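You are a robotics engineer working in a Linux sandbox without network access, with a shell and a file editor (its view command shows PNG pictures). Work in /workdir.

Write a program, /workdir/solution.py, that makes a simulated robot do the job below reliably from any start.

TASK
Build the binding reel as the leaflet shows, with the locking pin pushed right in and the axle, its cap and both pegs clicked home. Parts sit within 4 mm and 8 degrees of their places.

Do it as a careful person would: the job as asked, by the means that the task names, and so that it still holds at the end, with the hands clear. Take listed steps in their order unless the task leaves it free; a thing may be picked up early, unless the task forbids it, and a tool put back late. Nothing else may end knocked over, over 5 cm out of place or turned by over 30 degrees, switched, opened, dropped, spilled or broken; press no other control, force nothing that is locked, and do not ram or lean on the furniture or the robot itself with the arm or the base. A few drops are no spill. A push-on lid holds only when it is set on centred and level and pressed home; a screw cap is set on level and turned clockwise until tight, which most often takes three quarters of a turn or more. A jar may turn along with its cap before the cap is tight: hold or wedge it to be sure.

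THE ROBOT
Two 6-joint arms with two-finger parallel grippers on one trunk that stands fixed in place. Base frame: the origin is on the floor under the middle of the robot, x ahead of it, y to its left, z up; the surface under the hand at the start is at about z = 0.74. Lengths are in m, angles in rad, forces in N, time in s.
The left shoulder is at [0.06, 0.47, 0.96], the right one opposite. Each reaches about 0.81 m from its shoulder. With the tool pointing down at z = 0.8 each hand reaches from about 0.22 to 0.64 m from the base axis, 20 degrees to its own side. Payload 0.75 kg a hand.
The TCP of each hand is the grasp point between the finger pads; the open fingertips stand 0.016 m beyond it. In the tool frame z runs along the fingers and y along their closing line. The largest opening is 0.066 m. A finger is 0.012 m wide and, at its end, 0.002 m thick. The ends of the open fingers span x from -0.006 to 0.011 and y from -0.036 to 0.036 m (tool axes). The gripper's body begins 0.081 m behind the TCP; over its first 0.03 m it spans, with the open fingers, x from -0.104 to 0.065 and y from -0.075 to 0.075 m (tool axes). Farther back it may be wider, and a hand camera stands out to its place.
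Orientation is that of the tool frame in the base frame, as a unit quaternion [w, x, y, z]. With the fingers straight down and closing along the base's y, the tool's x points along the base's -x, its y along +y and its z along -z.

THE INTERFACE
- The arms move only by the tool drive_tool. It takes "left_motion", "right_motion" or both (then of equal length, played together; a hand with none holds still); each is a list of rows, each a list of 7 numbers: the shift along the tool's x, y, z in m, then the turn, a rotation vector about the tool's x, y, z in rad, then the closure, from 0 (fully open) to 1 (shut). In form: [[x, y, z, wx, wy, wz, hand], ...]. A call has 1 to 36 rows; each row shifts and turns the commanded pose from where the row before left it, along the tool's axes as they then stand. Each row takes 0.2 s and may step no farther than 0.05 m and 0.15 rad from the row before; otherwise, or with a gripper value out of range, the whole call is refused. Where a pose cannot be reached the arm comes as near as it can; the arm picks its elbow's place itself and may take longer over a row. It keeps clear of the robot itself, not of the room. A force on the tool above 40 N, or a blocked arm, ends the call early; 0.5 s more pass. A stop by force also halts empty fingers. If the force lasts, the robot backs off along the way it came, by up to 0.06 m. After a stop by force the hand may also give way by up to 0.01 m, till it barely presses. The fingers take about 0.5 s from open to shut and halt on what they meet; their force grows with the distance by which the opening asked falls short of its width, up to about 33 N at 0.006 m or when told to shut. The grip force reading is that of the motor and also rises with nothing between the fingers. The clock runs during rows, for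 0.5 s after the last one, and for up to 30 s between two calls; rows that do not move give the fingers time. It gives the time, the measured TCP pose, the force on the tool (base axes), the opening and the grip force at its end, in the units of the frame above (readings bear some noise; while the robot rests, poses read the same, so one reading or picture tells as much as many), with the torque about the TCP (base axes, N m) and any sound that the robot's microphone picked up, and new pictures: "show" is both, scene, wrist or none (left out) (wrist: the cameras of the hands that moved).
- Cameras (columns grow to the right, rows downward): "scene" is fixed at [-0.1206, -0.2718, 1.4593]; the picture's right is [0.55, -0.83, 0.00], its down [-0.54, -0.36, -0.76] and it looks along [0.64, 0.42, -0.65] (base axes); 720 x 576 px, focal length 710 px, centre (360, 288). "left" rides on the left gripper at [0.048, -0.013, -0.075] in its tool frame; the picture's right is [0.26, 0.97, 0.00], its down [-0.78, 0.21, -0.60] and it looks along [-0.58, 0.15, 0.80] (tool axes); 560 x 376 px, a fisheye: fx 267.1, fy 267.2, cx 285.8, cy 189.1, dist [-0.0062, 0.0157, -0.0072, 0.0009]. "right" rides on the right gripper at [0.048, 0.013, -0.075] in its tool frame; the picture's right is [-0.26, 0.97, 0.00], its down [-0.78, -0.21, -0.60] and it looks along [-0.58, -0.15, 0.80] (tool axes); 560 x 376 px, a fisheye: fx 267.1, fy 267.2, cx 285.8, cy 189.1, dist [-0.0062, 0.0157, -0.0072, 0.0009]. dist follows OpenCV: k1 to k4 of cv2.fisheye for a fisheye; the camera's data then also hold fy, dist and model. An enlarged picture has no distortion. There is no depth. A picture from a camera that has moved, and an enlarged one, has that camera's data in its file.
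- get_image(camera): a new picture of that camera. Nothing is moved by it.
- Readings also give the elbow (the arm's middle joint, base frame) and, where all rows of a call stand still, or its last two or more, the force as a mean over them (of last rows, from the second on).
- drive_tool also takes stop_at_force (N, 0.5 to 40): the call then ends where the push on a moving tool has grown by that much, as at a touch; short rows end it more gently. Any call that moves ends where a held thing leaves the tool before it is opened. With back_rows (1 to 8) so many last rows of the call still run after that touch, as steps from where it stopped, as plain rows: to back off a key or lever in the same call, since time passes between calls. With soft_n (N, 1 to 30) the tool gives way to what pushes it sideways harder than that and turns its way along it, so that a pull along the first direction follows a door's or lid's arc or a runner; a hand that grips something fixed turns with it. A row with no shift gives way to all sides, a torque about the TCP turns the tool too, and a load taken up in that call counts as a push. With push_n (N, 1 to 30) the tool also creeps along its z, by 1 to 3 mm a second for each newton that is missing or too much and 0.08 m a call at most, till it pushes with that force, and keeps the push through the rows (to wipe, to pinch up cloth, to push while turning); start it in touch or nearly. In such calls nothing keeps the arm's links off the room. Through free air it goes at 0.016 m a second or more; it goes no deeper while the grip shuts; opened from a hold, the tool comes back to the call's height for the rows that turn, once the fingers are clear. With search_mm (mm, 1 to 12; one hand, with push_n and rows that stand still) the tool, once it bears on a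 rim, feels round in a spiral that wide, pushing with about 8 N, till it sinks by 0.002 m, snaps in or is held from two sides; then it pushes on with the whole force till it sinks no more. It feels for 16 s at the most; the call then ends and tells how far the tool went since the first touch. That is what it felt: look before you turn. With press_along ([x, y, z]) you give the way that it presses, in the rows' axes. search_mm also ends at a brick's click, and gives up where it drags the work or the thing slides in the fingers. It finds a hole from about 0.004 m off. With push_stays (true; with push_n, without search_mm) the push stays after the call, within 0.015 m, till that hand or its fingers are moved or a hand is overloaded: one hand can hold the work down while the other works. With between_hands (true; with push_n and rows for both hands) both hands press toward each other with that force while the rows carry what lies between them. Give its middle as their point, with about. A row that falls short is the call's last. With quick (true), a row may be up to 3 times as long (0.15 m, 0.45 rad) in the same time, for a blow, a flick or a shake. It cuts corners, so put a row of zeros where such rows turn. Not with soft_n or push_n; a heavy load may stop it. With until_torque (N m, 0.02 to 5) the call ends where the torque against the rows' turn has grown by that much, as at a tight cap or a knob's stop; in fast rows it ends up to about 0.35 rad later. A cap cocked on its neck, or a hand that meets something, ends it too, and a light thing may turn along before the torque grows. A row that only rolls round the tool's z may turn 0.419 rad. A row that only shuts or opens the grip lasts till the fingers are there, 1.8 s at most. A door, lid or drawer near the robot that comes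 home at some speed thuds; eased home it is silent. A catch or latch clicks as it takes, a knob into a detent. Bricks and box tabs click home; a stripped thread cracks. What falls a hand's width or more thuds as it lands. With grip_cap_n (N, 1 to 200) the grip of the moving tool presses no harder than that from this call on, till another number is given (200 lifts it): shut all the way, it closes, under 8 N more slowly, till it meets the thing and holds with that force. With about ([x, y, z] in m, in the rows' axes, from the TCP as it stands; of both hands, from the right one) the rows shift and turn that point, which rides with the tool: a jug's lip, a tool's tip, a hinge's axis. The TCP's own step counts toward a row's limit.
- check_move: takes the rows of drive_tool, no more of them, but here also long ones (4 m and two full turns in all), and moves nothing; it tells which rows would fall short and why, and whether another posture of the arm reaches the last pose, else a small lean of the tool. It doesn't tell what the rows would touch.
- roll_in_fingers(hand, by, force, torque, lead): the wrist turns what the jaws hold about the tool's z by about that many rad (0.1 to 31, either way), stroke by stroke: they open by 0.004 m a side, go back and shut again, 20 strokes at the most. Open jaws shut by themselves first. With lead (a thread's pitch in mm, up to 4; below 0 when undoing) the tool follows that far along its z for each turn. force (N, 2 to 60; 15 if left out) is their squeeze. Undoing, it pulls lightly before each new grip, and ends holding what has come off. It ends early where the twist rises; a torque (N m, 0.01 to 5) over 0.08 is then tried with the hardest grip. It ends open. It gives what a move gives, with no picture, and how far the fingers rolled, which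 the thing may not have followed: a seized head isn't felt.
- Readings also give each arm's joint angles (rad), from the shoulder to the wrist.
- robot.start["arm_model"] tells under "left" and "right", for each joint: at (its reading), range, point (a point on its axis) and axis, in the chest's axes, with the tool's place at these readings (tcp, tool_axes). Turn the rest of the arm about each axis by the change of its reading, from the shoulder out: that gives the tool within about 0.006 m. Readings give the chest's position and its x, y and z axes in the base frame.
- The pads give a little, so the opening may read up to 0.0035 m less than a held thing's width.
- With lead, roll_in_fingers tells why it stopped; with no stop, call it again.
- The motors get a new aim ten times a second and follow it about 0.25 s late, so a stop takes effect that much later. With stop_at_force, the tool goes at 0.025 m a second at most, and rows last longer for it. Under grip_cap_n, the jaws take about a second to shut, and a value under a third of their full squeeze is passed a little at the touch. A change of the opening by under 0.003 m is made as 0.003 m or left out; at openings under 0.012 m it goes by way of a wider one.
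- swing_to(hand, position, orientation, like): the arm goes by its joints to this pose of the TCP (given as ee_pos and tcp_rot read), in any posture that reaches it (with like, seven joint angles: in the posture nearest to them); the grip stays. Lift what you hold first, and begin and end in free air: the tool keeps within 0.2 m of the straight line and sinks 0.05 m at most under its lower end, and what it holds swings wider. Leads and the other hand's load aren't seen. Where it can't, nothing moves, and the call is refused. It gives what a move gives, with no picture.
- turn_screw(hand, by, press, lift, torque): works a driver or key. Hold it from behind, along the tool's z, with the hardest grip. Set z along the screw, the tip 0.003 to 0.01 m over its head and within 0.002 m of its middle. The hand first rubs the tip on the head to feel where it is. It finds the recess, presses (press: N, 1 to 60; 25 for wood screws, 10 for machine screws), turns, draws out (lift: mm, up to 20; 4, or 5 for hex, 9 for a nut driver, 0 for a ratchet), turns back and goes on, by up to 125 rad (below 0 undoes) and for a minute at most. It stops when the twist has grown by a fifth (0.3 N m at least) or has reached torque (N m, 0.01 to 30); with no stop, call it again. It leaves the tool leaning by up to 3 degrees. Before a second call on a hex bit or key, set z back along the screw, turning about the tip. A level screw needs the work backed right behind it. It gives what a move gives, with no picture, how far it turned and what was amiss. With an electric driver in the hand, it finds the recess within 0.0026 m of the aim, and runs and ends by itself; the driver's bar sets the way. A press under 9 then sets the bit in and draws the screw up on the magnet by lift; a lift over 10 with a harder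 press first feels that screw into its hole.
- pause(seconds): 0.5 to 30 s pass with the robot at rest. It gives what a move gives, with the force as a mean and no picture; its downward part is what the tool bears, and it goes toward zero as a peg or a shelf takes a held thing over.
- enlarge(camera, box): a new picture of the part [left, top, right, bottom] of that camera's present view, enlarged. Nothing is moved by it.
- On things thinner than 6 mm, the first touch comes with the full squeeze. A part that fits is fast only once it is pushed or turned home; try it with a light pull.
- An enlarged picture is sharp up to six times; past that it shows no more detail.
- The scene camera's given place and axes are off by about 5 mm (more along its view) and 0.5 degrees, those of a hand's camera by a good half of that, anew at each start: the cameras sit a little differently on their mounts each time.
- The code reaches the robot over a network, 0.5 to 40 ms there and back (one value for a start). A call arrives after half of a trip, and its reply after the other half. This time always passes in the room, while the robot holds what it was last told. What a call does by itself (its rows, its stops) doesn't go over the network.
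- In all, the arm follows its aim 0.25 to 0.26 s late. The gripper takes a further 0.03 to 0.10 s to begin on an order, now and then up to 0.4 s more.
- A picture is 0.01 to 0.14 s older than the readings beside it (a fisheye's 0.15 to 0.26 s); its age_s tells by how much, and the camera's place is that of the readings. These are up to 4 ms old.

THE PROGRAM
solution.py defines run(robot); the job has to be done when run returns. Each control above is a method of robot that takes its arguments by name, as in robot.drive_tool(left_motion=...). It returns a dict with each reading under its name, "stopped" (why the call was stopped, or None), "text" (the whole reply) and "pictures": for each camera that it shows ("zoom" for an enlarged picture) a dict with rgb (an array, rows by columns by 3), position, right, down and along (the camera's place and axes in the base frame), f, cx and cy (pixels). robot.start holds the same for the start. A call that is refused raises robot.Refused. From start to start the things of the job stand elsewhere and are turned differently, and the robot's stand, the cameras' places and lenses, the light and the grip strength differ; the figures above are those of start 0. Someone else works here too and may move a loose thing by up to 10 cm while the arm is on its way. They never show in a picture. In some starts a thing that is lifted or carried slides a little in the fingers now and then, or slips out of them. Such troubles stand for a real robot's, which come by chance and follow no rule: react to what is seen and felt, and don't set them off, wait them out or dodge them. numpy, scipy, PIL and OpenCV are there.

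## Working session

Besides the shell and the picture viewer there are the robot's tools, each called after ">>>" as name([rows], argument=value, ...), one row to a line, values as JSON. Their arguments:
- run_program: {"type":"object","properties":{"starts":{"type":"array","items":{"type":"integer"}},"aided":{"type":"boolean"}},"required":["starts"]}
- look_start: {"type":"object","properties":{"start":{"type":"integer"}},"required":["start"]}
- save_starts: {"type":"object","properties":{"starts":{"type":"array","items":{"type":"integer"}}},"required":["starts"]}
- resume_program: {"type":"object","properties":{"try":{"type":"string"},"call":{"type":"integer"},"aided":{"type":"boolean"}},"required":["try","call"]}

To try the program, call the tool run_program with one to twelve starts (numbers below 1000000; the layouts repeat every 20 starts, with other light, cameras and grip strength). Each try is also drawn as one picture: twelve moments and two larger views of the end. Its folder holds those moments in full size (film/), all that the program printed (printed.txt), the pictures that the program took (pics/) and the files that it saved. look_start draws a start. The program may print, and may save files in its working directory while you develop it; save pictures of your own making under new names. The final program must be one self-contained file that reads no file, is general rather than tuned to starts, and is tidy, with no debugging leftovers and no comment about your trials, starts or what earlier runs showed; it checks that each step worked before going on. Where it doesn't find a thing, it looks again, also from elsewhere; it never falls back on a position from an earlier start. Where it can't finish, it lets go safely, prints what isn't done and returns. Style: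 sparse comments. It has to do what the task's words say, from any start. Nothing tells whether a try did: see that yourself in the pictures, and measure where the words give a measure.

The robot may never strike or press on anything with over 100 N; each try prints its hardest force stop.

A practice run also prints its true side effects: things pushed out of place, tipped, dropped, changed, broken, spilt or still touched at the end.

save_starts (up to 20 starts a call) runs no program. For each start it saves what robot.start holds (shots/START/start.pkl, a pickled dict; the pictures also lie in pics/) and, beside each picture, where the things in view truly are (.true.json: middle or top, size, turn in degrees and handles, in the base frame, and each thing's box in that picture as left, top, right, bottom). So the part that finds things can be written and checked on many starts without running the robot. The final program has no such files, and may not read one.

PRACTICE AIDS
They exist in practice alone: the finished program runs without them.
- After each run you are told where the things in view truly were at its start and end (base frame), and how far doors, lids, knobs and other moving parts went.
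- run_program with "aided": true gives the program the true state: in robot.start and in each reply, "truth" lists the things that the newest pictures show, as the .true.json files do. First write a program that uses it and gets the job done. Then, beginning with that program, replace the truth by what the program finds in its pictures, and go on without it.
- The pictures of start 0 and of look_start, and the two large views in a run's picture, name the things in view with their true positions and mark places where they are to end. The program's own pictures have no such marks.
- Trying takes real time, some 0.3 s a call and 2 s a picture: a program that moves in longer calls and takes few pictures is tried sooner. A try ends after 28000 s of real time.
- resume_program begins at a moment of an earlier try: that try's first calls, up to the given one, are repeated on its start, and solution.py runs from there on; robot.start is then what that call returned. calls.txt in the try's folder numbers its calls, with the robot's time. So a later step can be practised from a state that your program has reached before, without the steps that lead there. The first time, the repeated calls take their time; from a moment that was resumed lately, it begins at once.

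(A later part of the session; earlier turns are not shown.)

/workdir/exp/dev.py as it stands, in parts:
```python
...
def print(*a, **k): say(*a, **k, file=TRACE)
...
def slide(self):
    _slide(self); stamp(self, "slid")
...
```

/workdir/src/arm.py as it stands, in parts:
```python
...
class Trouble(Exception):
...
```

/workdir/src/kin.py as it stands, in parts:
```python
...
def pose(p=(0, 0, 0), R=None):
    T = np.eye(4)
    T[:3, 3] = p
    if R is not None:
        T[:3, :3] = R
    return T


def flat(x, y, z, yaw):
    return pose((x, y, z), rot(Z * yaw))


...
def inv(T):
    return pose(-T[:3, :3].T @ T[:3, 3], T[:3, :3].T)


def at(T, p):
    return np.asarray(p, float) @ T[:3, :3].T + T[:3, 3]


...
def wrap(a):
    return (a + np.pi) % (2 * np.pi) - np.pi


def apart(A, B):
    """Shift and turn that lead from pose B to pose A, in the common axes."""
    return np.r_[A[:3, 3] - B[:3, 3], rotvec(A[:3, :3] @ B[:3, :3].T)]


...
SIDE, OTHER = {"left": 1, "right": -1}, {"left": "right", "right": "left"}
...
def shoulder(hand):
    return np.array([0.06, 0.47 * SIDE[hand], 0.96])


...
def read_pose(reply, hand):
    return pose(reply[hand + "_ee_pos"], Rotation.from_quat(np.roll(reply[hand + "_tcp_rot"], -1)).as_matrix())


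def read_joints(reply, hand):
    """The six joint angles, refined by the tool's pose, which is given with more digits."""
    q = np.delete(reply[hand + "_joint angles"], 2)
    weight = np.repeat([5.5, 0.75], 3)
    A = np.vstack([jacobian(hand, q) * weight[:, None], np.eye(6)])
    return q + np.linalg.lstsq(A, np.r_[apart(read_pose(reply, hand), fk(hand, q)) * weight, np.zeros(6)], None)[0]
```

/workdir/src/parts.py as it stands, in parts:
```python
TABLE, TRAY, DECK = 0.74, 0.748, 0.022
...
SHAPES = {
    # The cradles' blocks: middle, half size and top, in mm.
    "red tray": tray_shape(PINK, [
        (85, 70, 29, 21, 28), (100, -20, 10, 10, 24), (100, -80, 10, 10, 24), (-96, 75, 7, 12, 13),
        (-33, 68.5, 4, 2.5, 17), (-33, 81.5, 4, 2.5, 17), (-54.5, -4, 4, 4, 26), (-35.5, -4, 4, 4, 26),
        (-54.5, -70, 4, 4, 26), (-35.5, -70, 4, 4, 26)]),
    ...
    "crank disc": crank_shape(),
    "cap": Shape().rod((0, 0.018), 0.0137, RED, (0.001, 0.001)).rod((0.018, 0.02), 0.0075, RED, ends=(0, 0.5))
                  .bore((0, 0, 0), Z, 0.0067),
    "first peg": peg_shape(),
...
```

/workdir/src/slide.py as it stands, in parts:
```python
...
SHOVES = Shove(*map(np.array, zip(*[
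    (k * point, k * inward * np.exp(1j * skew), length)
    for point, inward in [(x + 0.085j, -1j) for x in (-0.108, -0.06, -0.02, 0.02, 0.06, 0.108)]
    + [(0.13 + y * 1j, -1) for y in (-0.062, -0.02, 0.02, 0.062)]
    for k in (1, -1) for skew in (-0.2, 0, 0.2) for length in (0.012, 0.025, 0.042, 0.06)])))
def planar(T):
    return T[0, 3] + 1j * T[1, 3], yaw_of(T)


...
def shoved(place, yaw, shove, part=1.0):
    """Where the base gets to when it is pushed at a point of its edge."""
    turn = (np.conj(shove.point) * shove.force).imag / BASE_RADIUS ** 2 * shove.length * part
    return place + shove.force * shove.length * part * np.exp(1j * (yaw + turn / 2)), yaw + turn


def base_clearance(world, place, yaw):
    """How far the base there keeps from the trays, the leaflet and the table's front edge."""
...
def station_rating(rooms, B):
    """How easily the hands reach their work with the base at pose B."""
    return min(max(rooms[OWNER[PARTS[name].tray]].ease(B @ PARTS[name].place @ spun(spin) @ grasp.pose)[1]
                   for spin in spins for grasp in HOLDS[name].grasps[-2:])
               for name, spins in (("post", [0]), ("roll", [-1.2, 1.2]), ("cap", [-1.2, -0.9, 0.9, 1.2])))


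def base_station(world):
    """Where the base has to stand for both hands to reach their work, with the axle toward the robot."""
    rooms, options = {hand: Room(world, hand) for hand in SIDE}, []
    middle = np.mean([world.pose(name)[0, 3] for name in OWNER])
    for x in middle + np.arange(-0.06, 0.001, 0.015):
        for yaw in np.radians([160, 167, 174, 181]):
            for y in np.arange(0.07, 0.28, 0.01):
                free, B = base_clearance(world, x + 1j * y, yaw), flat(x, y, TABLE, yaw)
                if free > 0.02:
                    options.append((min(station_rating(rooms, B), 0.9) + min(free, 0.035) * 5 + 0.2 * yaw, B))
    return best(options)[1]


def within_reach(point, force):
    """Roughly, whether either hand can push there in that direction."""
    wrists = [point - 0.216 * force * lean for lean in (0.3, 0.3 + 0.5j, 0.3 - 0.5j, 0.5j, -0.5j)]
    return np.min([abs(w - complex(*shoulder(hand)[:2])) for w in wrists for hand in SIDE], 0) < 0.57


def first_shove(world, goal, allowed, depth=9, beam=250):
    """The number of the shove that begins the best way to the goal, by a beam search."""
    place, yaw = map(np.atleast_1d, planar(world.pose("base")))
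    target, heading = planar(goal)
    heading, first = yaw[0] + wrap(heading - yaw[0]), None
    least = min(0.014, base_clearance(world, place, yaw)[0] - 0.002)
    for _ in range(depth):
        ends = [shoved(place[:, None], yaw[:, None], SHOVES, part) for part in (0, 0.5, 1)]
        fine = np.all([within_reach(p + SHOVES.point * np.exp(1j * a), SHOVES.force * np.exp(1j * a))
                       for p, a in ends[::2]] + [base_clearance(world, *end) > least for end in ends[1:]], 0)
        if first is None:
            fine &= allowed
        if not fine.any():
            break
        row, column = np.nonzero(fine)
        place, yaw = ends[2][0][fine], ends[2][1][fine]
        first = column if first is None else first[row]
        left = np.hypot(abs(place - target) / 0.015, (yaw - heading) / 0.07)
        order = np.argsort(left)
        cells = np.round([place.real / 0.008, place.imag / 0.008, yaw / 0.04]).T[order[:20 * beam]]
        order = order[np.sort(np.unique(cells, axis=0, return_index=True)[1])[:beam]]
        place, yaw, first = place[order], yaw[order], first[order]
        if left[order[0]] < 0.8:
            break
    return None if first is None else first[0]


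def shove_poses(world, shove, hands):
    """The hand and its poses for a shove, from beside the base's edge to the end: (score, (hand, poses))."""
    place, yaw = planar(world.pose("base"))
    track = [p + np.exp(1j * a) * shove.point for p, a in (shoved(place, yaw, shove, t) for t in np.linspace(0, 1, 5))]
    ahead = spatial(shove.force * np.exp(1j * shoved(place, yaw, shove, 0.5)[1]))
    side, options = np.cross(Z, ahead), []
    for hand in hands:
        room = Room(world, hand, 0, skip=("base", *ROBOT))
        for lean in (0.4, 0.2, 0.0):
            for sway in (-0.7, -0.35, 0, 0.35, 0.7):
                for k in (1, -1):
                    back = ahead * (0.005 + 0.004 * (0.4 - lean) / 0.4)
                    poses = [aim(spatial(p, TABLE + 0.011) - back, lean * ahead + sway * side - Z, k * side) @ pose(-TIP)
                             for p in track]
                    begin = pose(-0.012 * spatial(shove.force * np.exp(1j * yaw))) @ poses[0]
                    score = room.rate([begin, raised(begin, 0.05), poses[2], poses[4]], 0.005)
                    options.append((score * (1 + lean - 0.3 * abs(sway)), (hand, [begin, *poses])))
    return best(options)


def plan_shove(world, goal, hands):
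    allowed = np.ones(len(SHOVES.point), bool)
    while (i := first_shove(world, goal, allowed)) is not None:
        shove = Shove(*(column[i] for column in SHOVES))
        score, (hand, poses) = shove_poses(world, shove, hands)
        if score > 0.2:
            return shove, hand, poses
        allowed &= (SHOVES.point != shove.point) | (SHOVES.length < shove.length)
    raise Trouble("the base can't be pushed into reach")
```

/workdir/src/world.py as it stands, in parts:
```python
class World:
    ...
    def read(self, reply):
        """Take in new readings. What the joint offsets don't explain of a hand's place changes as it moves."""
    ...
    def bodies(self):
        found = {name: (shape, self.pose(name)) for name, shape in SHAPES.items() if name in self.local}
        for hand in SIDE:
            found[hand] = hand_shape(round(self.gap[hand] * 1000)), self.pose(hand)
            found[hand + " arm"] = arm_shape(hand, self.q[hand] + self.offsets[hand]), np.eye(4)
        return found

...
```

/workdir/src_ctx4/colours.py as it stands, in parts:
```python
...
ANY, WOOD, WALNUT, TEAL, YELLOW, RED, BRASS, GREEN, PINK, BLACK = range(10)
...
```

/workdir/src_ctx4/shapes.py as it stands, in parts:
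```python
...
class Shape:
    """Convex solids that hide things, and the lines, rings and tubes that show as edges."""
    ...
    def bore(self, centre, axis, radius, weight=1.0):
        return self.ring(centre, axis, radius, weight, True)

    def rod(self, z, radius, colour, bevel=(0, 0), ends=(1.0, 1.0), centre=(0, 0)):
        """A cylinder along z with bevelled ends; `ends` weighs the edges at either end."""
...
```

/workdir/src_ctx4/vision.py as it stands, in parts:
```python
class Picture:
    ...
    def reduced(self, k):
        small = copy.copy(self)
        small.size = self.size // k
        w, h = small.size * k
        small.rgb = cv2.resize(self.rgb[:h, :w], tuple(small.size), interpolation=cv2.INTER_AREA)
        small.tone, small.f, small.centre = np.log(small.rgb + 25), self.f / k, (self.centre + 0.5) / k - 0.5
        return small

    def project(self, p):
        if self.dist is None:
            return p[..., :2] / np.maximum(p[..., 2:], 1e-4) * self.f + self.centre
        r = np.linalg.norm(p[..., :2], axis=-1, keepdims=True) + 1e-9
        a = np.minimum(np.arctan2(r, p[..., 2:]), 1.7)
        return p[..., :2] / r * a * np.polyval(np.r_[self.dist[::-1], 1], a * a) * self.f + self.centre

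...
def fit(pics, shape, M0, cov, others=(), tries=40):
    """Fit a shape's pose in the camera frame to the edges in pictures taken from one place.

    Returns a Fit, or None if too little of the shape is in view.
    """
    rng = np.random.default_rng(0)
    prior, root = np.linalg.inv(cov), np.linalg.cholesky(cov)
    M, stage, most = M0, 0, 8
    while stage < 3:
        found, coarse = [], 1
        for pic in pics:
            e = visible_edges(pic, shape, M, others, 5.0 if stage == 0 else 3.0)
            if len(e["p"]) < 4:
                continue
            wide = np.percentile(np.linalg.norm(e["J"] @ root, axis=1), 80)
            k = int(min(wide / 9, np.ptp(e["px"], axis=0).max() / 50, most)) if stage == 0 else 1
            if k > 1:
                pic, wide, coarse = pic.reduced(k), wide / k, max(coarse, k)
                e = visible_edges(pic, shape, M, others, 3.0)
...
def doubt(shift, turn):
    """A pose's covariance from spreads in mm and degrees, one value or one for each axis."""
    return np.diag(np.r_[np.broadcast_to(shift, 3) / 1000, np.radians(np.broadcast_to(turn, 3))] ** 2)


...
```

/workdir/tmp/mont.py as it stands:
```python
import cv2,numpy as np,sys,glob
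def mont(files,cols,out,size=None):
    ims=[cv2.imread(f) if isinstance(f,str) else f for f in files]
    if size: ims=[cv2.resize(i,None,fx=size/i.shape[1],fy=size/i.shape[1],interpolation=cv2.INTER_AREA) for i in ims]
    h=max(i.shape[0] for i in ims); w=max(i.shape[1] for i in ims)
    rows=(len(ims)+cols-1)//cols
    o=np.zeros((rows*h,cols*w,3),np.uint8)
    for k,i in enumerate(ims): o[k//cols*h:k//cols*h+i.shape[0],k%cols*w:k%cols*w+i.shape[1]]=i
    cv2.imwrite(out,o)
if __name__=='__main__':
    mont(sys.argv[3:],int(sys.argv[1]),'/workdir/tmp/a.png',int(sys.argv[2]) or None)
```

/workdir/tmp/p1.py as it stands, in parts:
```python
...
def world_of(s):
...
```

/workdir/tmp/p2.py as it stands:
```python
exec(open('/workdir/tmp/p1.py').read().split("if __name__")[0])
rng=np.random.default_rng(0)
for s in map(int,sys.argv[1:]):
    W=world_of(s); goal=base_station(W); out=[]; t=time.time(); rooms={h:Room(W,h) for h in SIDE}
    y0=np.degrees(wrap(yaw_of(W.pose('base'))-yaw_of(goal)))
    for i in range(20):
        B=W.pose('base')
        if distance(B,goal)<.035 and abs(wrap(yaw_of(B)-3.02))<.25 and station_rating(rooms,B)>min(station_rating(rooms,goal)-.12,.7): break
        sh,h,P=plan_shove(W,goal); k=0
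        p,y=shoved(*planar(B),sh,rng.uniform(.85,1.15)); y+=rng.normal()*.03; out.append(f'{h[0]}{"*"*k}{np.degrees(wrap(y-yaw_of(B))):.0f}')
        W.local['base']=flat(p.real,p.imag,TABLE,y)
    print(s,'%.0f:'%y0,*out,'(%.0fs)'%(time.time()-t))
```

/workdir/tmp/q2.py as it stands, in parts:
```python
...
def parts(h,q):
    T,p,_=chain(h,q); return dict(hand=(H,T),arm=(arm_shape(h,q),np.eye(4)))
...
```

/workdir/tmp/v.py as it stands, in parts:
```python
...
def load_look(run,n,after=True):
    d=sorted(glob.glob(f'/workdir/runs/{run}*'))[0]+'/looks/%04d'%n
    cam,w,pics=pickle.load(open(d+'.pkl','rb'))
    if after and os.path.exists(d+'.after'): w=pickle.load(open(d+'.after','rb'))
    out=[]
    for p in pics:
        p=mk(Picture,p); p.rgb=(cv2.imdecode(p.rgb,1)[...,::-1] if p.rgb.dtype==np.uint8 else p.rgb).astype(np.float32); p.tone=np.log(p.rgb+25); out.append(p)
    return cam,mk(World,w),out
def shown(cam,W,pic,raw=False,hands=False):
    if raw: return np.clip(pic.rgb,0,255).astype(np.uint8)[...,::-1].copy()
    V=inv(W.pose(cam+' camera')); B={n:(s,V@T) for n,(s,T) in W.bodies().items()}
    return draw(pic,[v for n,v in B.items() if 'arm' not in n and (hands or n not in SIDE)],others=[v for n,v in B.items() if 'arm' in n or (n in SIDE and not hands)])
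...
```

```bash
cd /workdir && awk '/== post/{f=1} /== pin/{f=0} f' runs/037_start24/trace.txt | cut -c1-190
```

```text
== post call 264 t 495.1 real 1006 cpu 114
fetch pin from red tray left 0.19 [ 0.57  0.   -0.82]
 #270 l: red tray 0.86/254 0.9mm 0.2d; pin 0.90/388 0.9mm 0.6d
  trim 2.641926847854491
  gap 0.0067 off [-0.18  0.13  0.62 -0.18 -0.13 -0.24]
 #282 l: pin 0.88/305 1.1mm 0.5d
  in hand [-1.79  0.02 -0.35  0.16 -0.24  0.03]
place pin 0.47 [ 0.07 -0.59 -0.8 ]
 #286 l: base 0.99/261 0.5mm 0.2d; pin 0.95/317 1.4mm 2.4d
 #290 s: base 0.89/772 0.7mm 0.1d; pin -
 #293 l: base 0.93/316 0.4mm 0.3d; pin 0.92/309 0.4mm 0.5d
 #297 r: base 0.86/574 3.1mm 0.9d; pin 0.90/136 1.6mm 2.4d
 #300 s: base 0.87/713 0.8mm 0.0d; pin -
 #303 l: base 0.93/324 0.2mm 0.2d; pin 0.89/313 0.2mm 0.1d
  miss [ 1.42 -3.59  4.86] [-0.11 -2.96 -0.28] ['right', 'left']
  trim 1.0733475789588813
 #316 r: base 0.79/652 0.5mm 0.0d; pin 0.88/133 1.4mm 0.3d
 #319 s: base 0.89/721 0.4mm 0.0d; pin -
 #322 l: base 0.90/327 0.1mm 0.3d; pin 0.89/314 0.3mm 0.3d
  miss [-0.33 -0.2   0.89] [-0.38 -1.37 -0.1 ] ['right', 'left']
  press 64.0 0.5 off [-0.67 -0.3  63.56] F [-1.19  3.27  0.78] 
  press 58.6 1.5 off [-0.24  0.37 56.59] F [-3.24  2.84  1.09] 
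 #327 l: base 0.93/414 0.3mm 0.2d; pin 0.92/225 1.2mm 2.5d
  engaged [-1.3   0.49 57.15]
  press 52.2 1.5 off [-0.88  0.56 50.33] F [ 1.76 -0.75  0.53] 
  press 45.3 1.5 off [-0.57  0.43 43.59] F [-3.81  3.76  1.87] 
  press 38.6 1.5 off [-0.52  0.69 35.92] F [-3.94  3.31  0.92] 
 #336 l: base 0.96/613 0.6mm 0.2d; pin 0.89/223 0.4mm 1.8d
 #339 s: base 0.90/730 0.8mm 0.1d; pin -
  proud 35.63522775870991 [ 0.15 -0.04 35.64  0.19  1.59 -0.  ] False
push pin left 0.52 [-0.04 -0.85 -0.52]
 #345 l: base 0.91/512 0.4mm 0.1d; pin 0.96/90 0.2mm 0.1d
  press 35.8 1.5 off [-1.05  0.57 31.97] F [-2.6   4.07  1.1 ] 
  press 27.0 1.5 off [-1.79  0.67 23.02] F [-1.8   2.93  1.65] 
  press 18.0 1.5 off [-1.74  1.12 12.84] F [-1.6   2.59  0.58] 
  press 7.8 1.5 off [-0.31  0.93  3.1 ] F [-1.3   3.42  0.78] 
  press -1.9 1.5 off [-2.03 -4.71  2.49] F [ 0.3  -0.26  1.95] 
  press 0.5 2.7 off [-1.85 -3.55  2.65] F [-1.7  -5.49  3.61] 
  press 0.7 3.9 off [-1.82 -3.19  2.69] F [-1.1  -4.85  3.13] 
  press 0.7 5.1 off [-1.92 -2.94  2.6 ] F [-1.6  -1.79  5.06] 
 #363 l: base 0.93/491 0.3mm 0.1d; pin -
 #366 s: base 0.89/751 0.6mm 0.1d; pin 0.78/61 1.8mm 1.0d
  proud 0.8125142690424275 [ 0.07 -0.47  0.81  0.09 -0.23  0.  ] False
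  TRUE pin age 0 [0.77 0.44 0.  ] tilt 90 base [0.454, 0.146, 0.766] 173.0
```

```bash
cd /workdir && grep -B7 -A12 "Trying" runs/037_start20/trace.txt | cut -c1-200 | head -24; echo; grep -m1 -B5 -A12 "Trying" runs/037_start32/trace.txt | cut -c1-200; echo; grep -m1 -B8 -A32 "Trying" runs/037_start21/trace.txt | cut -c1-200;  grep -m1 -B4 -A12 "Trying" runs/037_start27/trace.txt | cut -c1-200
```

```text
  miss [-25.09  -3.5    7.73] of -19.0
base off [38.   51.49 47.63] -1.0 0.68
 #120 r: base 0.92/161 7.8mm 0.6d
   #123 drive_tool ['stopped in row 11 (right hand): the arm was blocked (hand on something outside); the commanded pose is now the measured one'] stopped in row 11 (right hand): the arm was blocked (
  shove right [0.11+0.09j 0.2 -0.98j 0.06+0.j  ] [ 0.33  0.48 -0.81] end [ 85.63 -65.68   1.39] [-2.5, -2.5, 0.9]
 #127 r: base 0.18/21 14.1mm 6.2d; base 0.23/18 18.4mm 4.8d; base 0.19/17 19.8mm 3.8d; red tray -; green tray 0.37/34 2.5mm 0.1d; green tray 0.40/35 2.5mm 0.1d; green tray 0.37/35 2.8mm 0.0d
 #129 s: base 0.28/82 8.4mm 20.2d; base 0.31/83 9.6mm 19.5d; base 0.33/89 42.9mm 17.3d
Trying again: the base didn't slide as expected.
SEARCH base [0.44 0.22 0.77]
 #135 find s base True 0.97/279 0.67/207 0.21/76 0.13/56 0.32/106 0.28/86 0.19/64 0.37/98 err [ 3.28  0.5  -0.85]
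 #139 l: red tray 0.90/160 1.5mm 0.2d; green tray -
 #142 find l base True 0.59/348 0.98/536 0.05/57 0.12/98 0.04/55 0.05/53 0.23/145 0.30/203 err [ 2.95  0.97 -0.87]
base off [33.49 66.03 43.74] -1.0 0.7
 #146 r: base 1.00/192 0.9mm 0.4d
  shove right [0.11+0.09j 0.  -1.j   0.06+0.j  ] [ 0.13  0.45 -0.88] end [ 8.61 -8.84 -5.5 ] [-1.0, -13.3, 1.6]
 #153 r: base 0.53/148 6.1mm 0.7d; base 0.53/148 6.1mm 0.7d; base 0.53/148 6.1mm 0.7d; red tray -; green tray 0.83/52 0.9mm 0.2d
 #155 s: base 0.97/311 5.4mm 0.2d
  miss [-3.41  4.13 -0.23] of -24.0
base off [ 11.61 116.34  19.59] -1.0 0.7
 #159 l: base 0.95/204 0.9mm 0.3d

 #52 s: base 0.95/188 0.6mm 0.1d; red tray 0.99/270 1.5mm 0.3d; green tray 0.75/25 8.7mm 0.6d
== survey call 52 t 123.9 real 278 cpu 49
base off [39.47 78.23 85.09] -1.0 -1.0
 #56 l: base 0.10/26 2.0mm 0.4d; base 0.10/29 7.4mm 3.4d; base 0.14/50 28.9mm 1.7d
 #58 s: base 0.09/19 0.9mm 0.4d; base 0.11/24 6.8mm 0.5d; base 0.21/43 36.9mm 3.8d
Trying again: the base isn't where it was.
SEARCH base [0.49 0.31 0.77]
 #65 find s base True 0.78/129 0.95/199 0.37/91 0.33/80 0.41/68 0.10/28 0.10/34 0.52/63 err [-6.92 -1.36 -0.85]
 #69 l: red tray 0.82/136 1.6mm 0.4d; green tray 0.92/96 9.0mm 0.4d
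 #72 find l base True 0.49/299 0.86/498 0.01/20 0.05/46 0.03/33 0.04/39 0.25/163 0.22/140 err [-7.38 -0.98 -0.7 ]
base off [123.77  49.95  91.42] -1.0 0.09
 #77 l: base 0.92/131 1.5mm 0.5d
  shove left [-0.13-0.06j  0.98-0.2j   0.03+0.j  ] [-0.08 -0.36 -0.93] end [-1.77 10.46 -3.91] [4.5, 11.5, -3.3]
 #84 l: base 0.92/151 5.8mm 1.1d; red tray -; green tray -
  miss [-0.22  4.69 -1.15] of 8.0
base off [138.97  46.16  91.18] -1.0 0.15
 #88 l: base 0.95/125 2.3mm 0.5d
  shove left [ 0.13-0.06j -0.98-0.2j   0.04+0.j  ] [ 0.33  0.04 -0.94] end [-6.19 -6.85  0.61] [0.1, -12.2, 0.4]

 #798 l: cap 0.50/450 0.6mm 0.2d; cap 0.49/449 0.6mm 0.3d; cap 0.49/449 0.7mm 0.3d
 #801 r: cap 0.50/396 3.0mm 2.1d; cap 0.50/397 3.0mm 2.2d; cap 0.51/397 3.0mm 2.2d
  trim 0.9823673080759222
  gap 0.0267 off [ 0.04  0.14 -0.5   0.33 -0.7   0.28]
 #811 r: cap 0.49/473 0.3mm 0.8d; cap 0.49/474 0.3mm 0.8d; cap 0.49/474 0.3mm 0.8d
  in hand [-0.77  0.14 -0.6   0.45 -0.07  0.09]
place cap -0.04 [ 0.11  0.98 -0.17]
   #812 drive_tool ['heard: thud', 'stopped in row 20 (right hand): the held thing left the tool; the commanded pose is now the measured one'] stopped in row 20 (right hand): the held thing left the t
Trying again: the right arm was stopped: stopped in row 20 (right hand): the held thing left the tool; the commanded pose is now the measured one.
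SEARCH cap [0.37 0.05 1.01]
 #818 find s cap True 0.70/42 0.69/39 0.89/53 0.87/49 0.57/32 0.44/28 0.55/32 0.60/33 err [-5.46  3.99  0.39]
 #822 l: base 0.98/202 0.8mm 0.1d; red tray 0.70/49 2.4mm 0.3d; green tray 0.73/145 1.5mm 0.2d
 #825 find l cap True 0.67/391 0.72/391 0.40/232 0.39/238 0.38/227 0.37/229 0.36/217 0.25/143 err [-4.07  3.68 -3.4 ]
fetch cap from None left 0.0 [ 0.58  0.   -0.82]
 #830 l: cap 0.59/508 1.0mm 0.4d; cap 0.59/508 1.0mm 0.4d
  trim 0.836260890349578
  gap 0.0265 off [ 0.48 -0.36 -0.31 -0.18  0.08  0.23]
 #837 l: cap 0.59/504 0.7mm 0.6d; cap 0.58/502 0.7mm 0.6d
  in hand [ 1.05 -0.22 -0.34 -0.36 -0.51  0.07]
place cap -0.0 [ 0.8  -0.29 -0.53]
fetch cap from left right 0.0 [-0.13  0.99  0.09]
 #843 l: cap 0.53/464 0.8mm 1.1d; cap 0.53/464 0.8mm 1.1d; cap 0.53/463 0.8mm 1.1d
 #846 r: cap 0.38/352 1.9mm 1.2d; cap 0.40/306 1.9mm 6.4d; cap 0.38/342 2.6mm 2.2d
  trim 0.4206352135421091
  gap 0.0307 off [-0.33 -0.88  0.56  0.2   0.12 -0.15]
Trying again: the fingers missed the cap.
place cap -0.0 [ 0.79 -0.29 -0.54]
fetch cap from left right 0.0 [-0.11  0.99  0.09]
 #862 l: cap 0.49/442 0.2mm 0.2d; cap 0.50/443 0.3mm 0.2d; cap 0.49/443 0.2mm 0.2d
 #865 r: cap 0.37/339 2.4mm 0.8d; cap 0.39/298 2.0mm 6.8d; cap 0.38/341 2.5mm 3.3d
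  trim 0.8138039353768779
  gap 0.0307 off [-0.34  0.15 -0.22  0.43  0.79 -0.24]
Trying again: the fingers missed the cap.
place cap -0.0 [ 0.78 -0.39 -0.5 ]
fetch cap from left right 0.0 [-0.11  0.99  0.09]
 #880 l: cap 0.52/455 0.2mm 0.4d; cap 0.52/453 0.2mm 0.4d; cap 0.52/456 0.2mm 0.4d
 #883 r: cap 0.39/355 3.0mm 1.1d; cap 0.46/386 3.6mm 4.0d; cap 0.39/355 2.7mm 1.6d
  trim 0.7872396551490761
  gap 0.0307 off [-1.   -0.15  0.13  0.65 -0.05 -0.01]
  TRUE cap age 0 [ 23.37  38.44 141.  ] tilt 99 base [0.407, 0.11, 0.766] 175.0
== cap call 888 t 1469.7 real 3738 cpu 549
 #902 l: cap 0.54/480 0.2mm 0.9d; cap 0.53/479 0.2mm 1.0d; cap 0.52/478 0.2mm 1.0d
  in hand [ 0.12 -0.39 -0.59 -0.28 -0.74  0.02]
place cap -0.12 [ 0.99 -0.11 -0.01]
   #903 drive_tool ['heard: thud', 'stopped in row 16 (left hand): the held thing left the tool; the commanded pose is now the measured one'] stopped in row 16 (left hand): the held thing left the too
Trying again: the left arm was stopped: stopped in row 16 (left hand): the held thing left the tool; the commanded pose is now the measured one.
SEARCH cap [0.37 0.11 0.98]
 #909 find s cap False 0.66/29 0.52/24 0.43/18 0.39/18 0.45/18 0.52/20 0.52/22 0.51/22 err [  84.  -93. 1766.]
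 #913 find l cap True 0.51/21 0.58/30 0.46/16 0.58/25 0.27/14 0.30/15 0.30/15 0.26/14 err [-298.45  -36.99   30.52]
 #916 l: base 0.96/199 0.5mm 0.7d; red tray 0.94/9 0.7mm 0.1d; green tray -
 #919 find l cap False 0.00/18 0.05/28 0.07/44 0.04/27 0.04/32 0.00/15 0.05/27 0.05/40 err [-298.03  -37.04   30.57]
 #922 find l cap False 0.43/17 0.39/17 0.35/17 0.37/18 0.39/18 0.33/15 0.34/14 0.38/20 err [  84.  -93. 1766.]
 #927 find r cap False err [  84.  -93. 1766.]
 #931 find l cap True 0.75/37 0.71/39 0.59/29 0.64/30 0.54/25 0.65/31 0.50/22 0.56/28 err [ 8.46 -0.64 -2.45]
 #934 l: base 0.95/256 1.3mm 0.3d; red tray -; green tray 0.61/55 0.7mm 0.3d; green tray 0.46/48 0.9mm 0.5d
 #937 find l cap True 0.64/353 0.60/282 0.29/126 0.22/113 0.23/137 0.27/161 0.62/351 0.61/282 err [ 4.42 -1.88 -0.08]
Trying again: the cap lies where the fingers can't take it.
Trying again: the cap lies where the fingers can't take it.
```

```bash
cd /workdir && python3 - <<'E'
exec(open('/workdir/tmp/lib.py').read())
log=pickle.load(open('runs/037_start20/log.pkl','rb'))
for n,name,kw,r in log:
    if 116<n<126 and name=='drive_tool':
        for h in SIDE:
          if h+'_motion' in kw:
            rows=np.array(kw[h+'_motion']); T=read_pose(r,h)
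            print(n,h,len(rows),'cmd',T[:3,:3]@rows[:,:3].sum(0)*1000,'pos',T[:3,3]*1000,read_joints(r,h),r[h+'_contact_force'],r['t'],r['left_ee_pos'],r['right_elbow'])
E
grep -B14 "miss \[-25" runs/037_start20/trace.txt | cut -c1-200; rm -f tmp/a.png; python3 tmp/v.py 037_start20 690 120 127 129 135
```

```text
117 right 3 cmd [0. 0. 0.] pos [ 301.8 -517.3 1046.5] [-0.22 -0.4   2.02  0.03  1.48 -0.12] [0.5, 0.3, 0.5] 259.8 [0.633, 0.2534, 0.8297] [-0.0002, -0.4569, 1.26]
118 right 24 cmd [-387.2   481.61 -323.37] pos [469.4  31.6 815.5] [ 0.87  0.84  1.23  0.16  0.42 -1.36] [-2.4, -4.3, 1.0] 265.3 [0.6331, 0.2536, 0.8315] [0.23, -0.2701, 1.117]
121 right 4 cmd [ -7.51  -0.86 -49.8 ] pos [462.9  33.9 773.4] [ 0.88  0.91  1.26  0.16  0.3  -1.36] [0.9, 0.2, 1.9] 267.9 [0.6331, 0.2531, 0.832] [0.2339, -0.2602, 1.0978]
122 right 3 cmd [-7.19 10.58  4.99] pos [455.1  41.8 773.3] [ 0.9   0.91  1.26  0.12  0.3  -1.31] [-3.4, -4.8, 2.4] 269.0 [0.6332, 0.2531, 0.8323] [0.2289, -0.2558, 1.0969]
123 right 16 cmd [-128.34  104.11   -4.36] pos [440.8  50.7 774.4] [ 0.95  0.9   1.28 -0.07  0.28 -1.05] [-2.5, -2.5, 0.9] 271.7 [0.633, 0.2538, 0.8327] [0.219, -0.2489, 1.1002]
124 right 2 cmd [ 7.67 -7.32 14.92] pos [450.6  40.6 777.1] [ 0.92  0.89  1.3  -0.04  0.26 -1.08] [2.8, 4.6, -3.6] 272.7 [0.6331, 0.2537, 0.8327] [0.223, -0.2551, 1.1029]
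125 right 9 cmd [ 2.07  1.65 62.25] pos [451.   40.3 834.9] [ 0.92  0.77  1.3  -0.03  0.38 -1.09] [0.1, -0.3, -2.2] 275.0 [0.6331, 0.2537, 0.8327] [0.2131, -0.269, 1.1331]
 #87 l: base 0.98/251 1.2mm 0.2d
  shove left [0.06+0.09j 0.2 -0.98j 0.06+0.j  ] [ 0.05 -0.33 -0.94] end [ 8.83 10.89  7.61] [15.0, -1.5, 2.4]
 #94 l: base 0.98/229 9.5mm 1.4d; red tray -; green tray 0.90/99 1.3mm 0.1d
  miss [-7.21  3.92  1.16] of -17.0
base off [-7.77 99.69 86.71] -1.0 0.68
 #98 l: base 0.93/172 1.0mm 0.2d
  shove left [-0.11-0.09j -0.2 +0.98j  0.06+0.j  ] [ 0.41  0.47 -0.78] end [ 0.48 -2.22  3.17] [-10.6, 5.0, 6.9]
 #105 l: base 0.90/298 5.0mm 0.8d; red tray 0.48/102 2.7mm 0.4d; red tray 0.44/88 2.7mm 0.2d; red tray 0.48/86 7.6mm 0.4d; green tray -
  miss [ 2.46  4.65 -0.91] of -27.0
base off [53.74 83.52 58.89] -1.0 0.68
 #109 l: base 0.91/215 0.7mm 0.1d
   #112 drive_tool ['stopped in row 12 (left hand): the arm was blocked (hand on something outside); the commanded pose is now the measured one'] stopped in row 12 (left hand): the arm was blocked (ha
  shove left [-0.13+0.06j  0.98+0.2j   0.06+0.j  ] [ 0.27 -0.57 -0.78] end [17.72 45.34  0.63] [-2.0, 0.9, 0.1]
 #116 l: base 0.48/136 32.3mm 7.7d; base 0.47/135 32.3mm 7.7d; base 0.91/224 26.2mm 7.8d; red tray -; green tray 0.47/6 0.6mm 0.1d
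  miss [-25.09  -3.5    7.73] of -19.0
```

View /workdir/tmp/a.png

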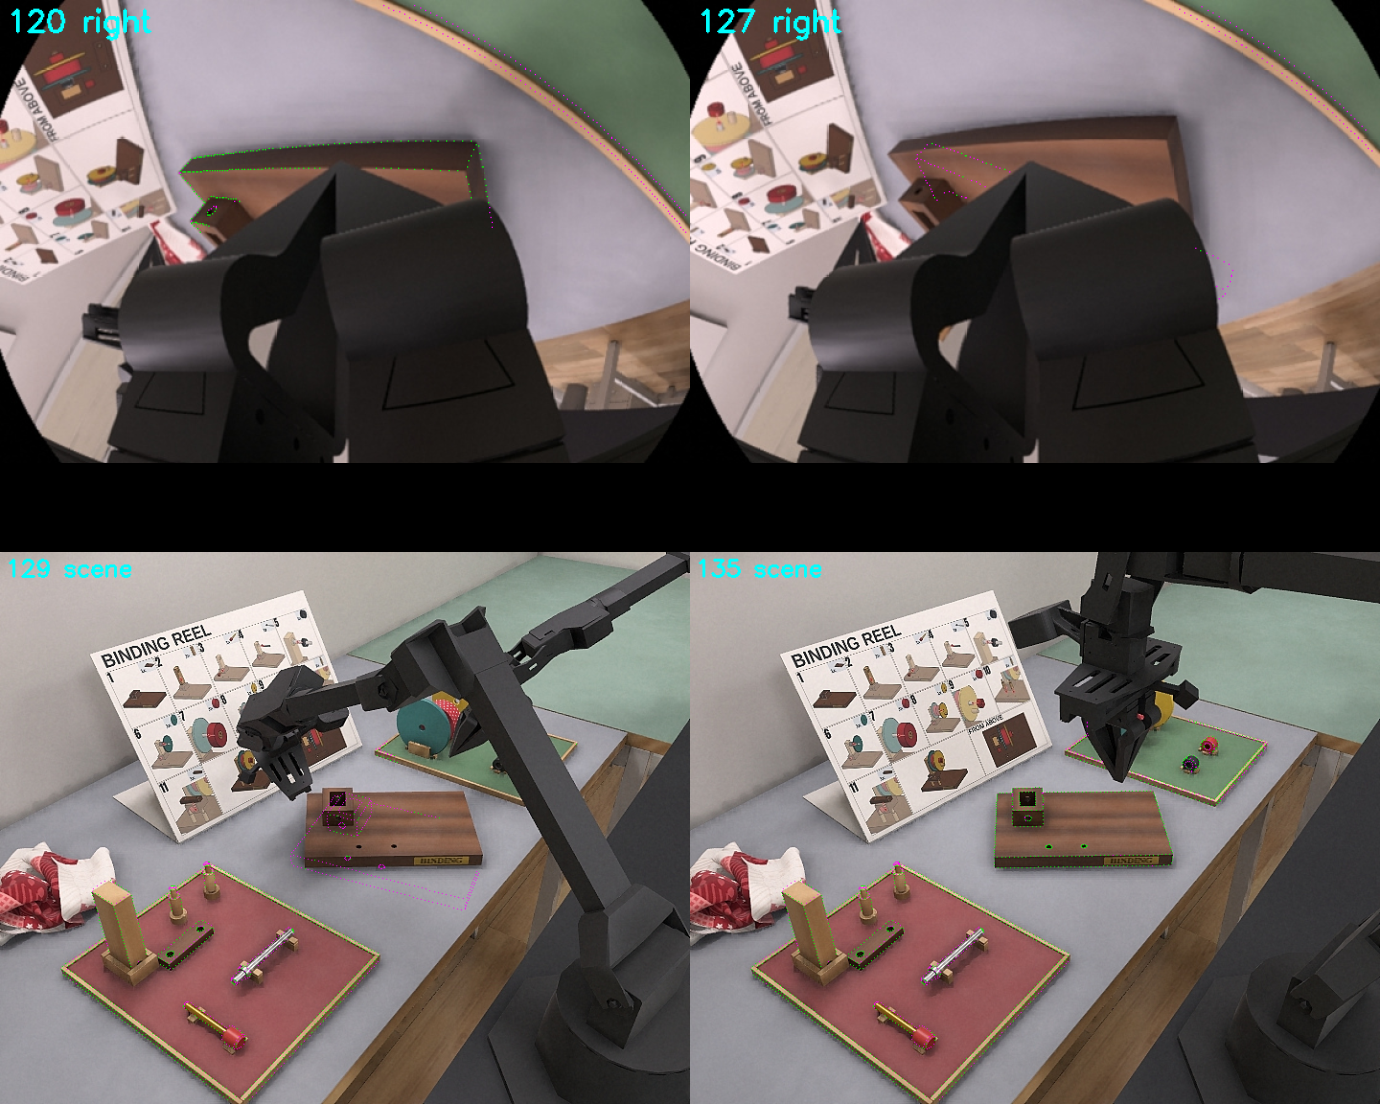

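```bash
cd /workdir && rm -f tmp/a.png; python3 - <<'E'
exec(open('/workdir/tmp/v.py').read().split("if __na"+"me__")[0])
ims=[]
for run,n in (('037_start27',675),('037_start27',684),('037_start27',694),('037_start27',714),('037_start20',709),('037_start21',846)):
    cam,W,pics=load_look(run,n); p=pics[-1]
    V=inv(W.pose(cam+' camera')); c=p.project(at(V@W.pose('cap'),SHAPES['cap'].middle)).astype(int)
    im=shown(cam,W,p); x,y=np.clip(c,200,360); ims.append(im[y-200:y+200,x-200:x+200])
mont(ims,3,'tmp/a.png',460)
E
```

```text
(no output)
```

View /workdir/tmp/a.png

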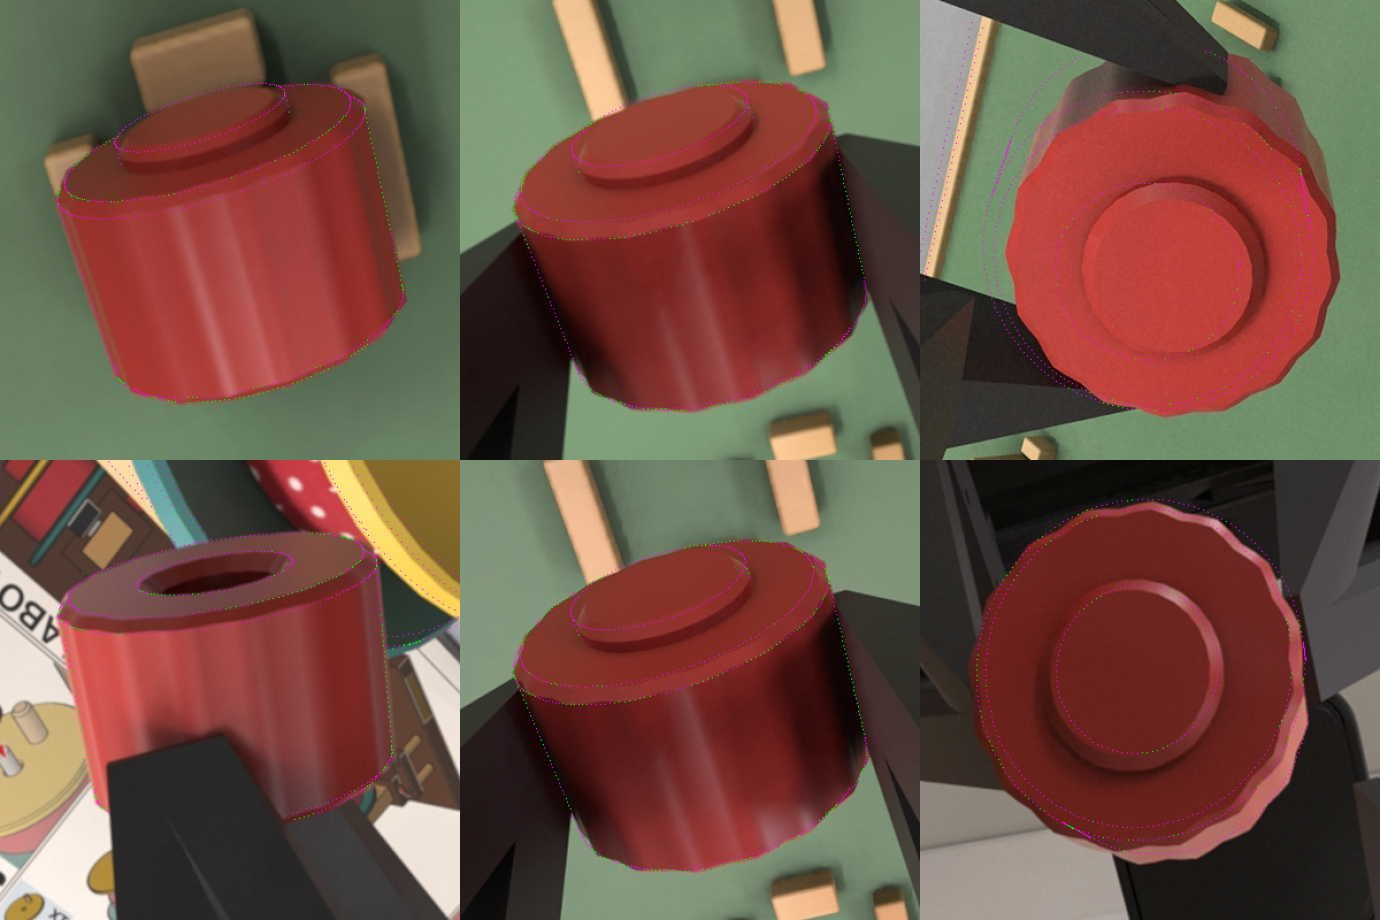

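```bash
cd /workdir && python3 - <<'E'
s=open('src/vision.py').read()
s=s.replace("""    M, stage, most = M0, 0, 8
""","""    M, stage, most = M0, 0, 8
    blur = shape.tolerance / np.linalg.norm(at(M0, shape.middle))
    pics = [pic.reduced(int(np.clip(blur * pic.f[0] + 0.3, 1, 4))) for pic in pics]
""")
open('src/vision.py','w').write(s)
E
cat > tmp/c2.py <<'E'
exec(open('/workdir/tmp/v.py').read().split("if __na"+"me__")[0])
L=[load_look(r,n) for r,n in (('037_start27',675),('037_start27',684),('037_start27',694),('037_start27',714),('037_start20',709),('037_start21',846),('037_start21',825),('037_start27',937),('037_start20',719),('037_start20',738))]
def cap(R=13.7,b=1,top=20,r=7.5,L=18,tol=.2,m=6.7,foot=0):
    s=Shape(tol/1e3).rod((0,L/1e3),R/1e3,RED,(b/1e3,b/1e3)).rod((L/1e3,top/1e3),r/1e3,RED,ends=(0,.5)).bore((0,0,0),Z,m/1e3)
    return s.bore(Z*L/1e3,Z,foot/1e3,.5) if foot else s
def test(**k):
    out=[]
    for cam,W,pics in L:
        V=inv(W.pose(cam+' camera')); B={n:(s,V@T) for n,(s,T) in W.bodies().items()}; M=B.pop('cap')[1]
        f=fit(pics,cap(**k),M,doubt(1.5,2),list(B.values()),tries=12); out.append(f.share)
    print(k,np.array(out),np.mean(out).round(3),flush=True); return np.mean(out)
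for k in eval(sys.argv[1]): test(**k)
E
python3 tmp/c2.py "[dict(tol=.1),dict(tol=.2),dict(tol=.3),dict(R=13.5),dict(R=13.9),dict(b=.7),dict(b=1.4),dict(top=19.5),dict(r=7),dict(r=8),dict(L=17.5,top=19.5),dict(L=18.5),dict(m=7.2),dict(foot=8)]"
```

```text
{'tol': 0.1} [0.53 0.5  0.39 0.43 0.55 0.45 0.72 0.63 0.41 0.47] 0.509
{'tol': 0.2} [0.65 0.7  0.55 0.55 0.73 0.64 0.72 0.63 0.57 0.55] 0.629
{'tol': 0.3} [0.7  0.75 0.61 0.6  0.8  0.65 0.72 0.63 0.66 0.65] 0.675
{'R': 13.5} [0.65 0.68 0.54 0.55 0.72 0.64 0.69 0.71 0.56 0.51] 0.624
{'R': 13.9} [0.63 0.67 0.54 0.58 0.74 0.58 0.73 0.6  0.58 0.59] 0.624
{'b': 0.7} [0.72 0.74 0.61 0.58 0.78 0.6  0.75 0.73 0.64 0.64] 0.678
{'b': 1.4} [0.56 0.54 0.44 0.49 0.58 0.61 0.58 0.57 0.43 0.46] 0.525
{'top': 19.5} [0.66 0.71 0.54 0.55 0.74 0.63 0.71 0.67 0.57 0.55] 0.634
{'r': 7} [0.68 0.71 0.5  0.55 0.74 0.64 0.72 0.65 0.52 0.55] 0.626
{'r': 8} [0.64 0.68 0.5  0.56 0.71 0.64 0.7  0.62 0.53 0.55] 0.613
{'L': 17.5, 'top': 19.5} [0.6  0.64 0.54 0.52 0.69 0.64 0.7  0.65 0.57 0.5 ] 0.605
{'L': 18.5} [0.69 0.68 0.55 0.54 0.74 0.62 0.7  0.67 0.57 0.6 ] 0.635
{'m': 7.2} [0.65 0.7  0.55 0.51 0.73 0.62 0.72 0.62 0.57 0.46] 0.614
{'foot': 8} [0.65 0.68 0.54 0.55 0.71 0.64 0.68 0.63 0.56 0.55] 0.619
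```

```bash
cd /workdir && python3 - <<'E'
s=open('src/shapes.py').read()
s=open('src/parts.py').read()
s=s.replace('''"cap": Shape().rod((0, 0.018), 0.0137, RED, (0.001, 0.001)).rod((0.018, 0.02), 0.0075, RED, ends=(0, 0.5))
                  .bore((0, 0, 0), Z, 0.0067),''','''"cap": Shape(0.00025).rod((0, 0.018), 0.0137, RED, (0.0007, 0.0007)).bore((0, 0, 0), Z, 0.0067)
                         .rod((0.018, 0.0198), 0.0073, RED, ends=(0, 0.5)),''')
open('src/parts.py','w').write(s)

s=open('src/slide.py').read()
a=s.index("def within_reach"); b=s.index("def shove_poses")
s=s[:a]+'''def within_reach(point, force):
    """Roughly, whether either hand can push there in that direction without its shoulder giving way too far."""
    fine = False
    for hand in SIDE:
        arm = point - complex(*shoulder(hand)[:2])
        near = np.min([abs(arm - 0.216 * force * lean) for lean in (0.3, 0.3 + 0.5j, 0.3 - 0.5j, 0.5j, -0.5j)], 0)
        fine |= (near < 0.57) & (abs(arm * (np.conj(arm) * force).imag) < 0.42)
    return fine


def first_shove(world, goal, allowed, depth=14, beam=300):
    """The number of the shove that begins the best way toward the goal, by a beam search; None if none is worth it."""
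    def left(place, yaw):
        turn = np.maximum(abs(yaw - heading) - 0.07, 0)
        return np.maximum(abs(place - target) - 0.012, 0) / (0.012 + 0.06 * np.minimum(turn, 0.3)) + turn / 0.05

    place, yaw = map(np.atleast_1d, planar(world.pose("base")))
    target, heading = planar(goal)
    heading, first, visited = yaw[0] + wrap(heading - yaw[0]), None, []
    least, chosen = min(0.014, base_clearance(world, place, yaw)[0] - 0.002), (left(place, yaw)[0], None)
    for step in range(1, depth):
        if chosen[0] <= 0.4 * step:
            break
        ends = [shoved(place[:, None], yaw[:, None], SHOVES, part) for part in (0, 0.5, 1)]
        fine = np.all([within_reach(p + SHOVES.point * np.exp(1j * a), SHOVES.force * np.exp(1j * a))
                       for p, a in ends[::2]] + [base_clearance(world, *end) > least for end in ends[1:]], 0)
        row, column = np.nonzero(fine & (allowed | (step > 1)))
        place, yaw, first = ends[2][0][row, column], ends[2][1][row, column], column if step == 1 else first[row]
        cells = np.round([place.real / 0.01, place.imag / 0.01, yaw / 0.05]).T @ (1, 1e3, 1e6)
        order = np.argsort(left(place, yaw))
        order = order[np.sort(np.unique(cells[order], return_index=True)[1])]
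        order = order[~np.isin(cells[order], visited)][:beam]
        if not len(order):
            break
        place, yaw, first, visited = place[order], yaw[order], first[order], np.r_[visited, cells[order]]
        chosen = min(chosen, (left(place, yaw)[0] + 0.4 * step, first[0]), key=lambda pair: pair[0])
    return chosen[1]


'''+s[b:]
s=s.replace('''def plan_shove(world, goal, hands):
    allowed''','''def plan_shove(world, goal, hands):
    """The next shove, its hand and its poses; None if the base can't be brought nearer to the goal."""
    allowed''').replace('''    raise Trouble("the base can't be pushed into reach")
''','')
s=s.replace("+ min(free, 0.035) * 5 + 0.2 * yaw, B))","+ min(free, 0.035) * 5 + 0.2 * yaw - 0.3 * (x + y), B))")
open('src/slide.py','w').write(s)

s=open('tmp/p2.py').read()
s=s.replace("sh,h,P=plan_shove(W,goal); k=0","pl=plan_shove(W,goal,list(SIDE)); k=0\n        if not pl: out.append('STOP'); break\n        sh,h,P=pl")
s=s.replace("print(s,'%.0f:'%y0,*out,","print(s,'%.0f:'%y0,*out,apart(B,goal)[[0,1,5]]*[1e3,1e3,57],'%.2f/%.2f'%(station_rating(rooms,B),station_rating(rooms,goal)),")
s=s.replace("W=world_of(s); goal","W=world_of(s%20)\n    while s>=20:\n        B=W.pose('base'); d=rng.uniform(.04,.1)*np.exp(1j*rng.uniform(0,7)); p,y=planar(B); y+=rng.normal()*.15\n        if base_clearance(W,p+d,y)>.002: W.local['base']=flat((p+d).real,(p+d).imag,TABLE,y); break\n    goal")
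s=s.replace("'(%.0fs)'%(time.time()-t))","'(%.0fs)'%(time.time()-t),flush=True)")
open('tmp/p2.py','w').write(s)
E
(timeout 550 python3 tmp/p2.py 0 1 2 3 4 5 6 7 8 9 > tmp/o1 2>&1 &) ; timeout 550 python3 tmp/p2.py 10 11 12 13 14 15 16 17 18 19 > tmp/o2 2>&1; sleep 8; cat tmp/o1 tmp/o2
```

```text
0 162: l-9 l-23 l-29 l-16 l-26 l-21 r-21 l-19 [ 8.29  1.4  -1.69] 0.64/0.68 (5s)
1 -147: l12 l20 l19 l29 l28 l18 l20 [-10.15  -1.14  -1.26] 0.91/0.87 (4s)
2 -4: l4 [ 5.64 24.18  0.29] 0.75/0.87 (0s)
3 -70: l25 l17 l27 [-5.86 -6.42 -0.98] 0.72/0.67 (1s)
4 128: l-16 l-14 l-26 l-2 l-4 l-6 l-23 l-10 l-3 l-18 [-0.67 -8.66  4.79] 0.54/0.60 (7s)
5 -129: r-2 l11 l5 l12 l11 l9 l15 l15 l20 l18 l15 [10.2  -3.69  1.09] 0.62/0.69 (7s)
6 -55: l33 l18 [ 3.18 -3.88 -4.46] 0.85/0.86 (1s)
7 76: l-7 l-19 l-15 r-18 l-14 [ 4.38 11.34  2.33] 0.63/0.73 (2s)
8 -32: l30 r6 STOP [0.57 2.43 3.33] 0.64/0.89 (1s)
9 93: l-31 l-6 l-11 l-19 l-21 l1 l-1 STOP [ 7.99 -2.03  4.25] 0.34/0.48 (6s)
10 120: l-28 l-6 l2 l-2 l-1 l-3 l5 l-3 l5 STOP [170.61  18.69  87.29] -1.00/0.64 (46s)
11 108: l-24 l-21 l-7 l-24 l-24 l-6 [-2.22  4.34  1.88] 0.69/0.69 (3s)
12 85: l-15 l-6 l-3 l2 l-2 l-1 l-1 l-2 l-2 l-1 l2 l-1 l-3 l-3 l-5 l-5 l-13 l-11 l-7 l-1 [14.01  6.24  9.62] -1.00/0.10 (23s)
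13 -76: l18 l25 l28 [ 10.7  -13.33  -4.06] 0.42/0.35 (1s)
14 170: l-27 l-29 l-26 l-28 l-25 l-13 l-19 [-4.79  7.51  3.17] 0.80/0.82 (3s)
15 30: l-12 l-12 r-6 [-1.22 10.4   0.6 ] 0.55/0.61 (1s)
16 -41: l26 r14 l-4 l3 r3 l-7 l2 r5 l-2 l12 l-5 r-2 l-1 r2 l-4 r-5 l3 r2 l-7 r1 [53.62  3.29 -5.05] 0.59/0.89 (9s)
17 -22: l21 l2 [-10.44 -12.17   1.14] 0.73/0.70 (1s)
18 33: r-14 l-21 [-1.04 -5.83 -2.15] 0.90/0.89 (1s)
19 77: l-16 l-23 l-22 l1 l-9 r-6 [ 2.58 10.49  1.5 ] 0.83/0.88 (3s)
```

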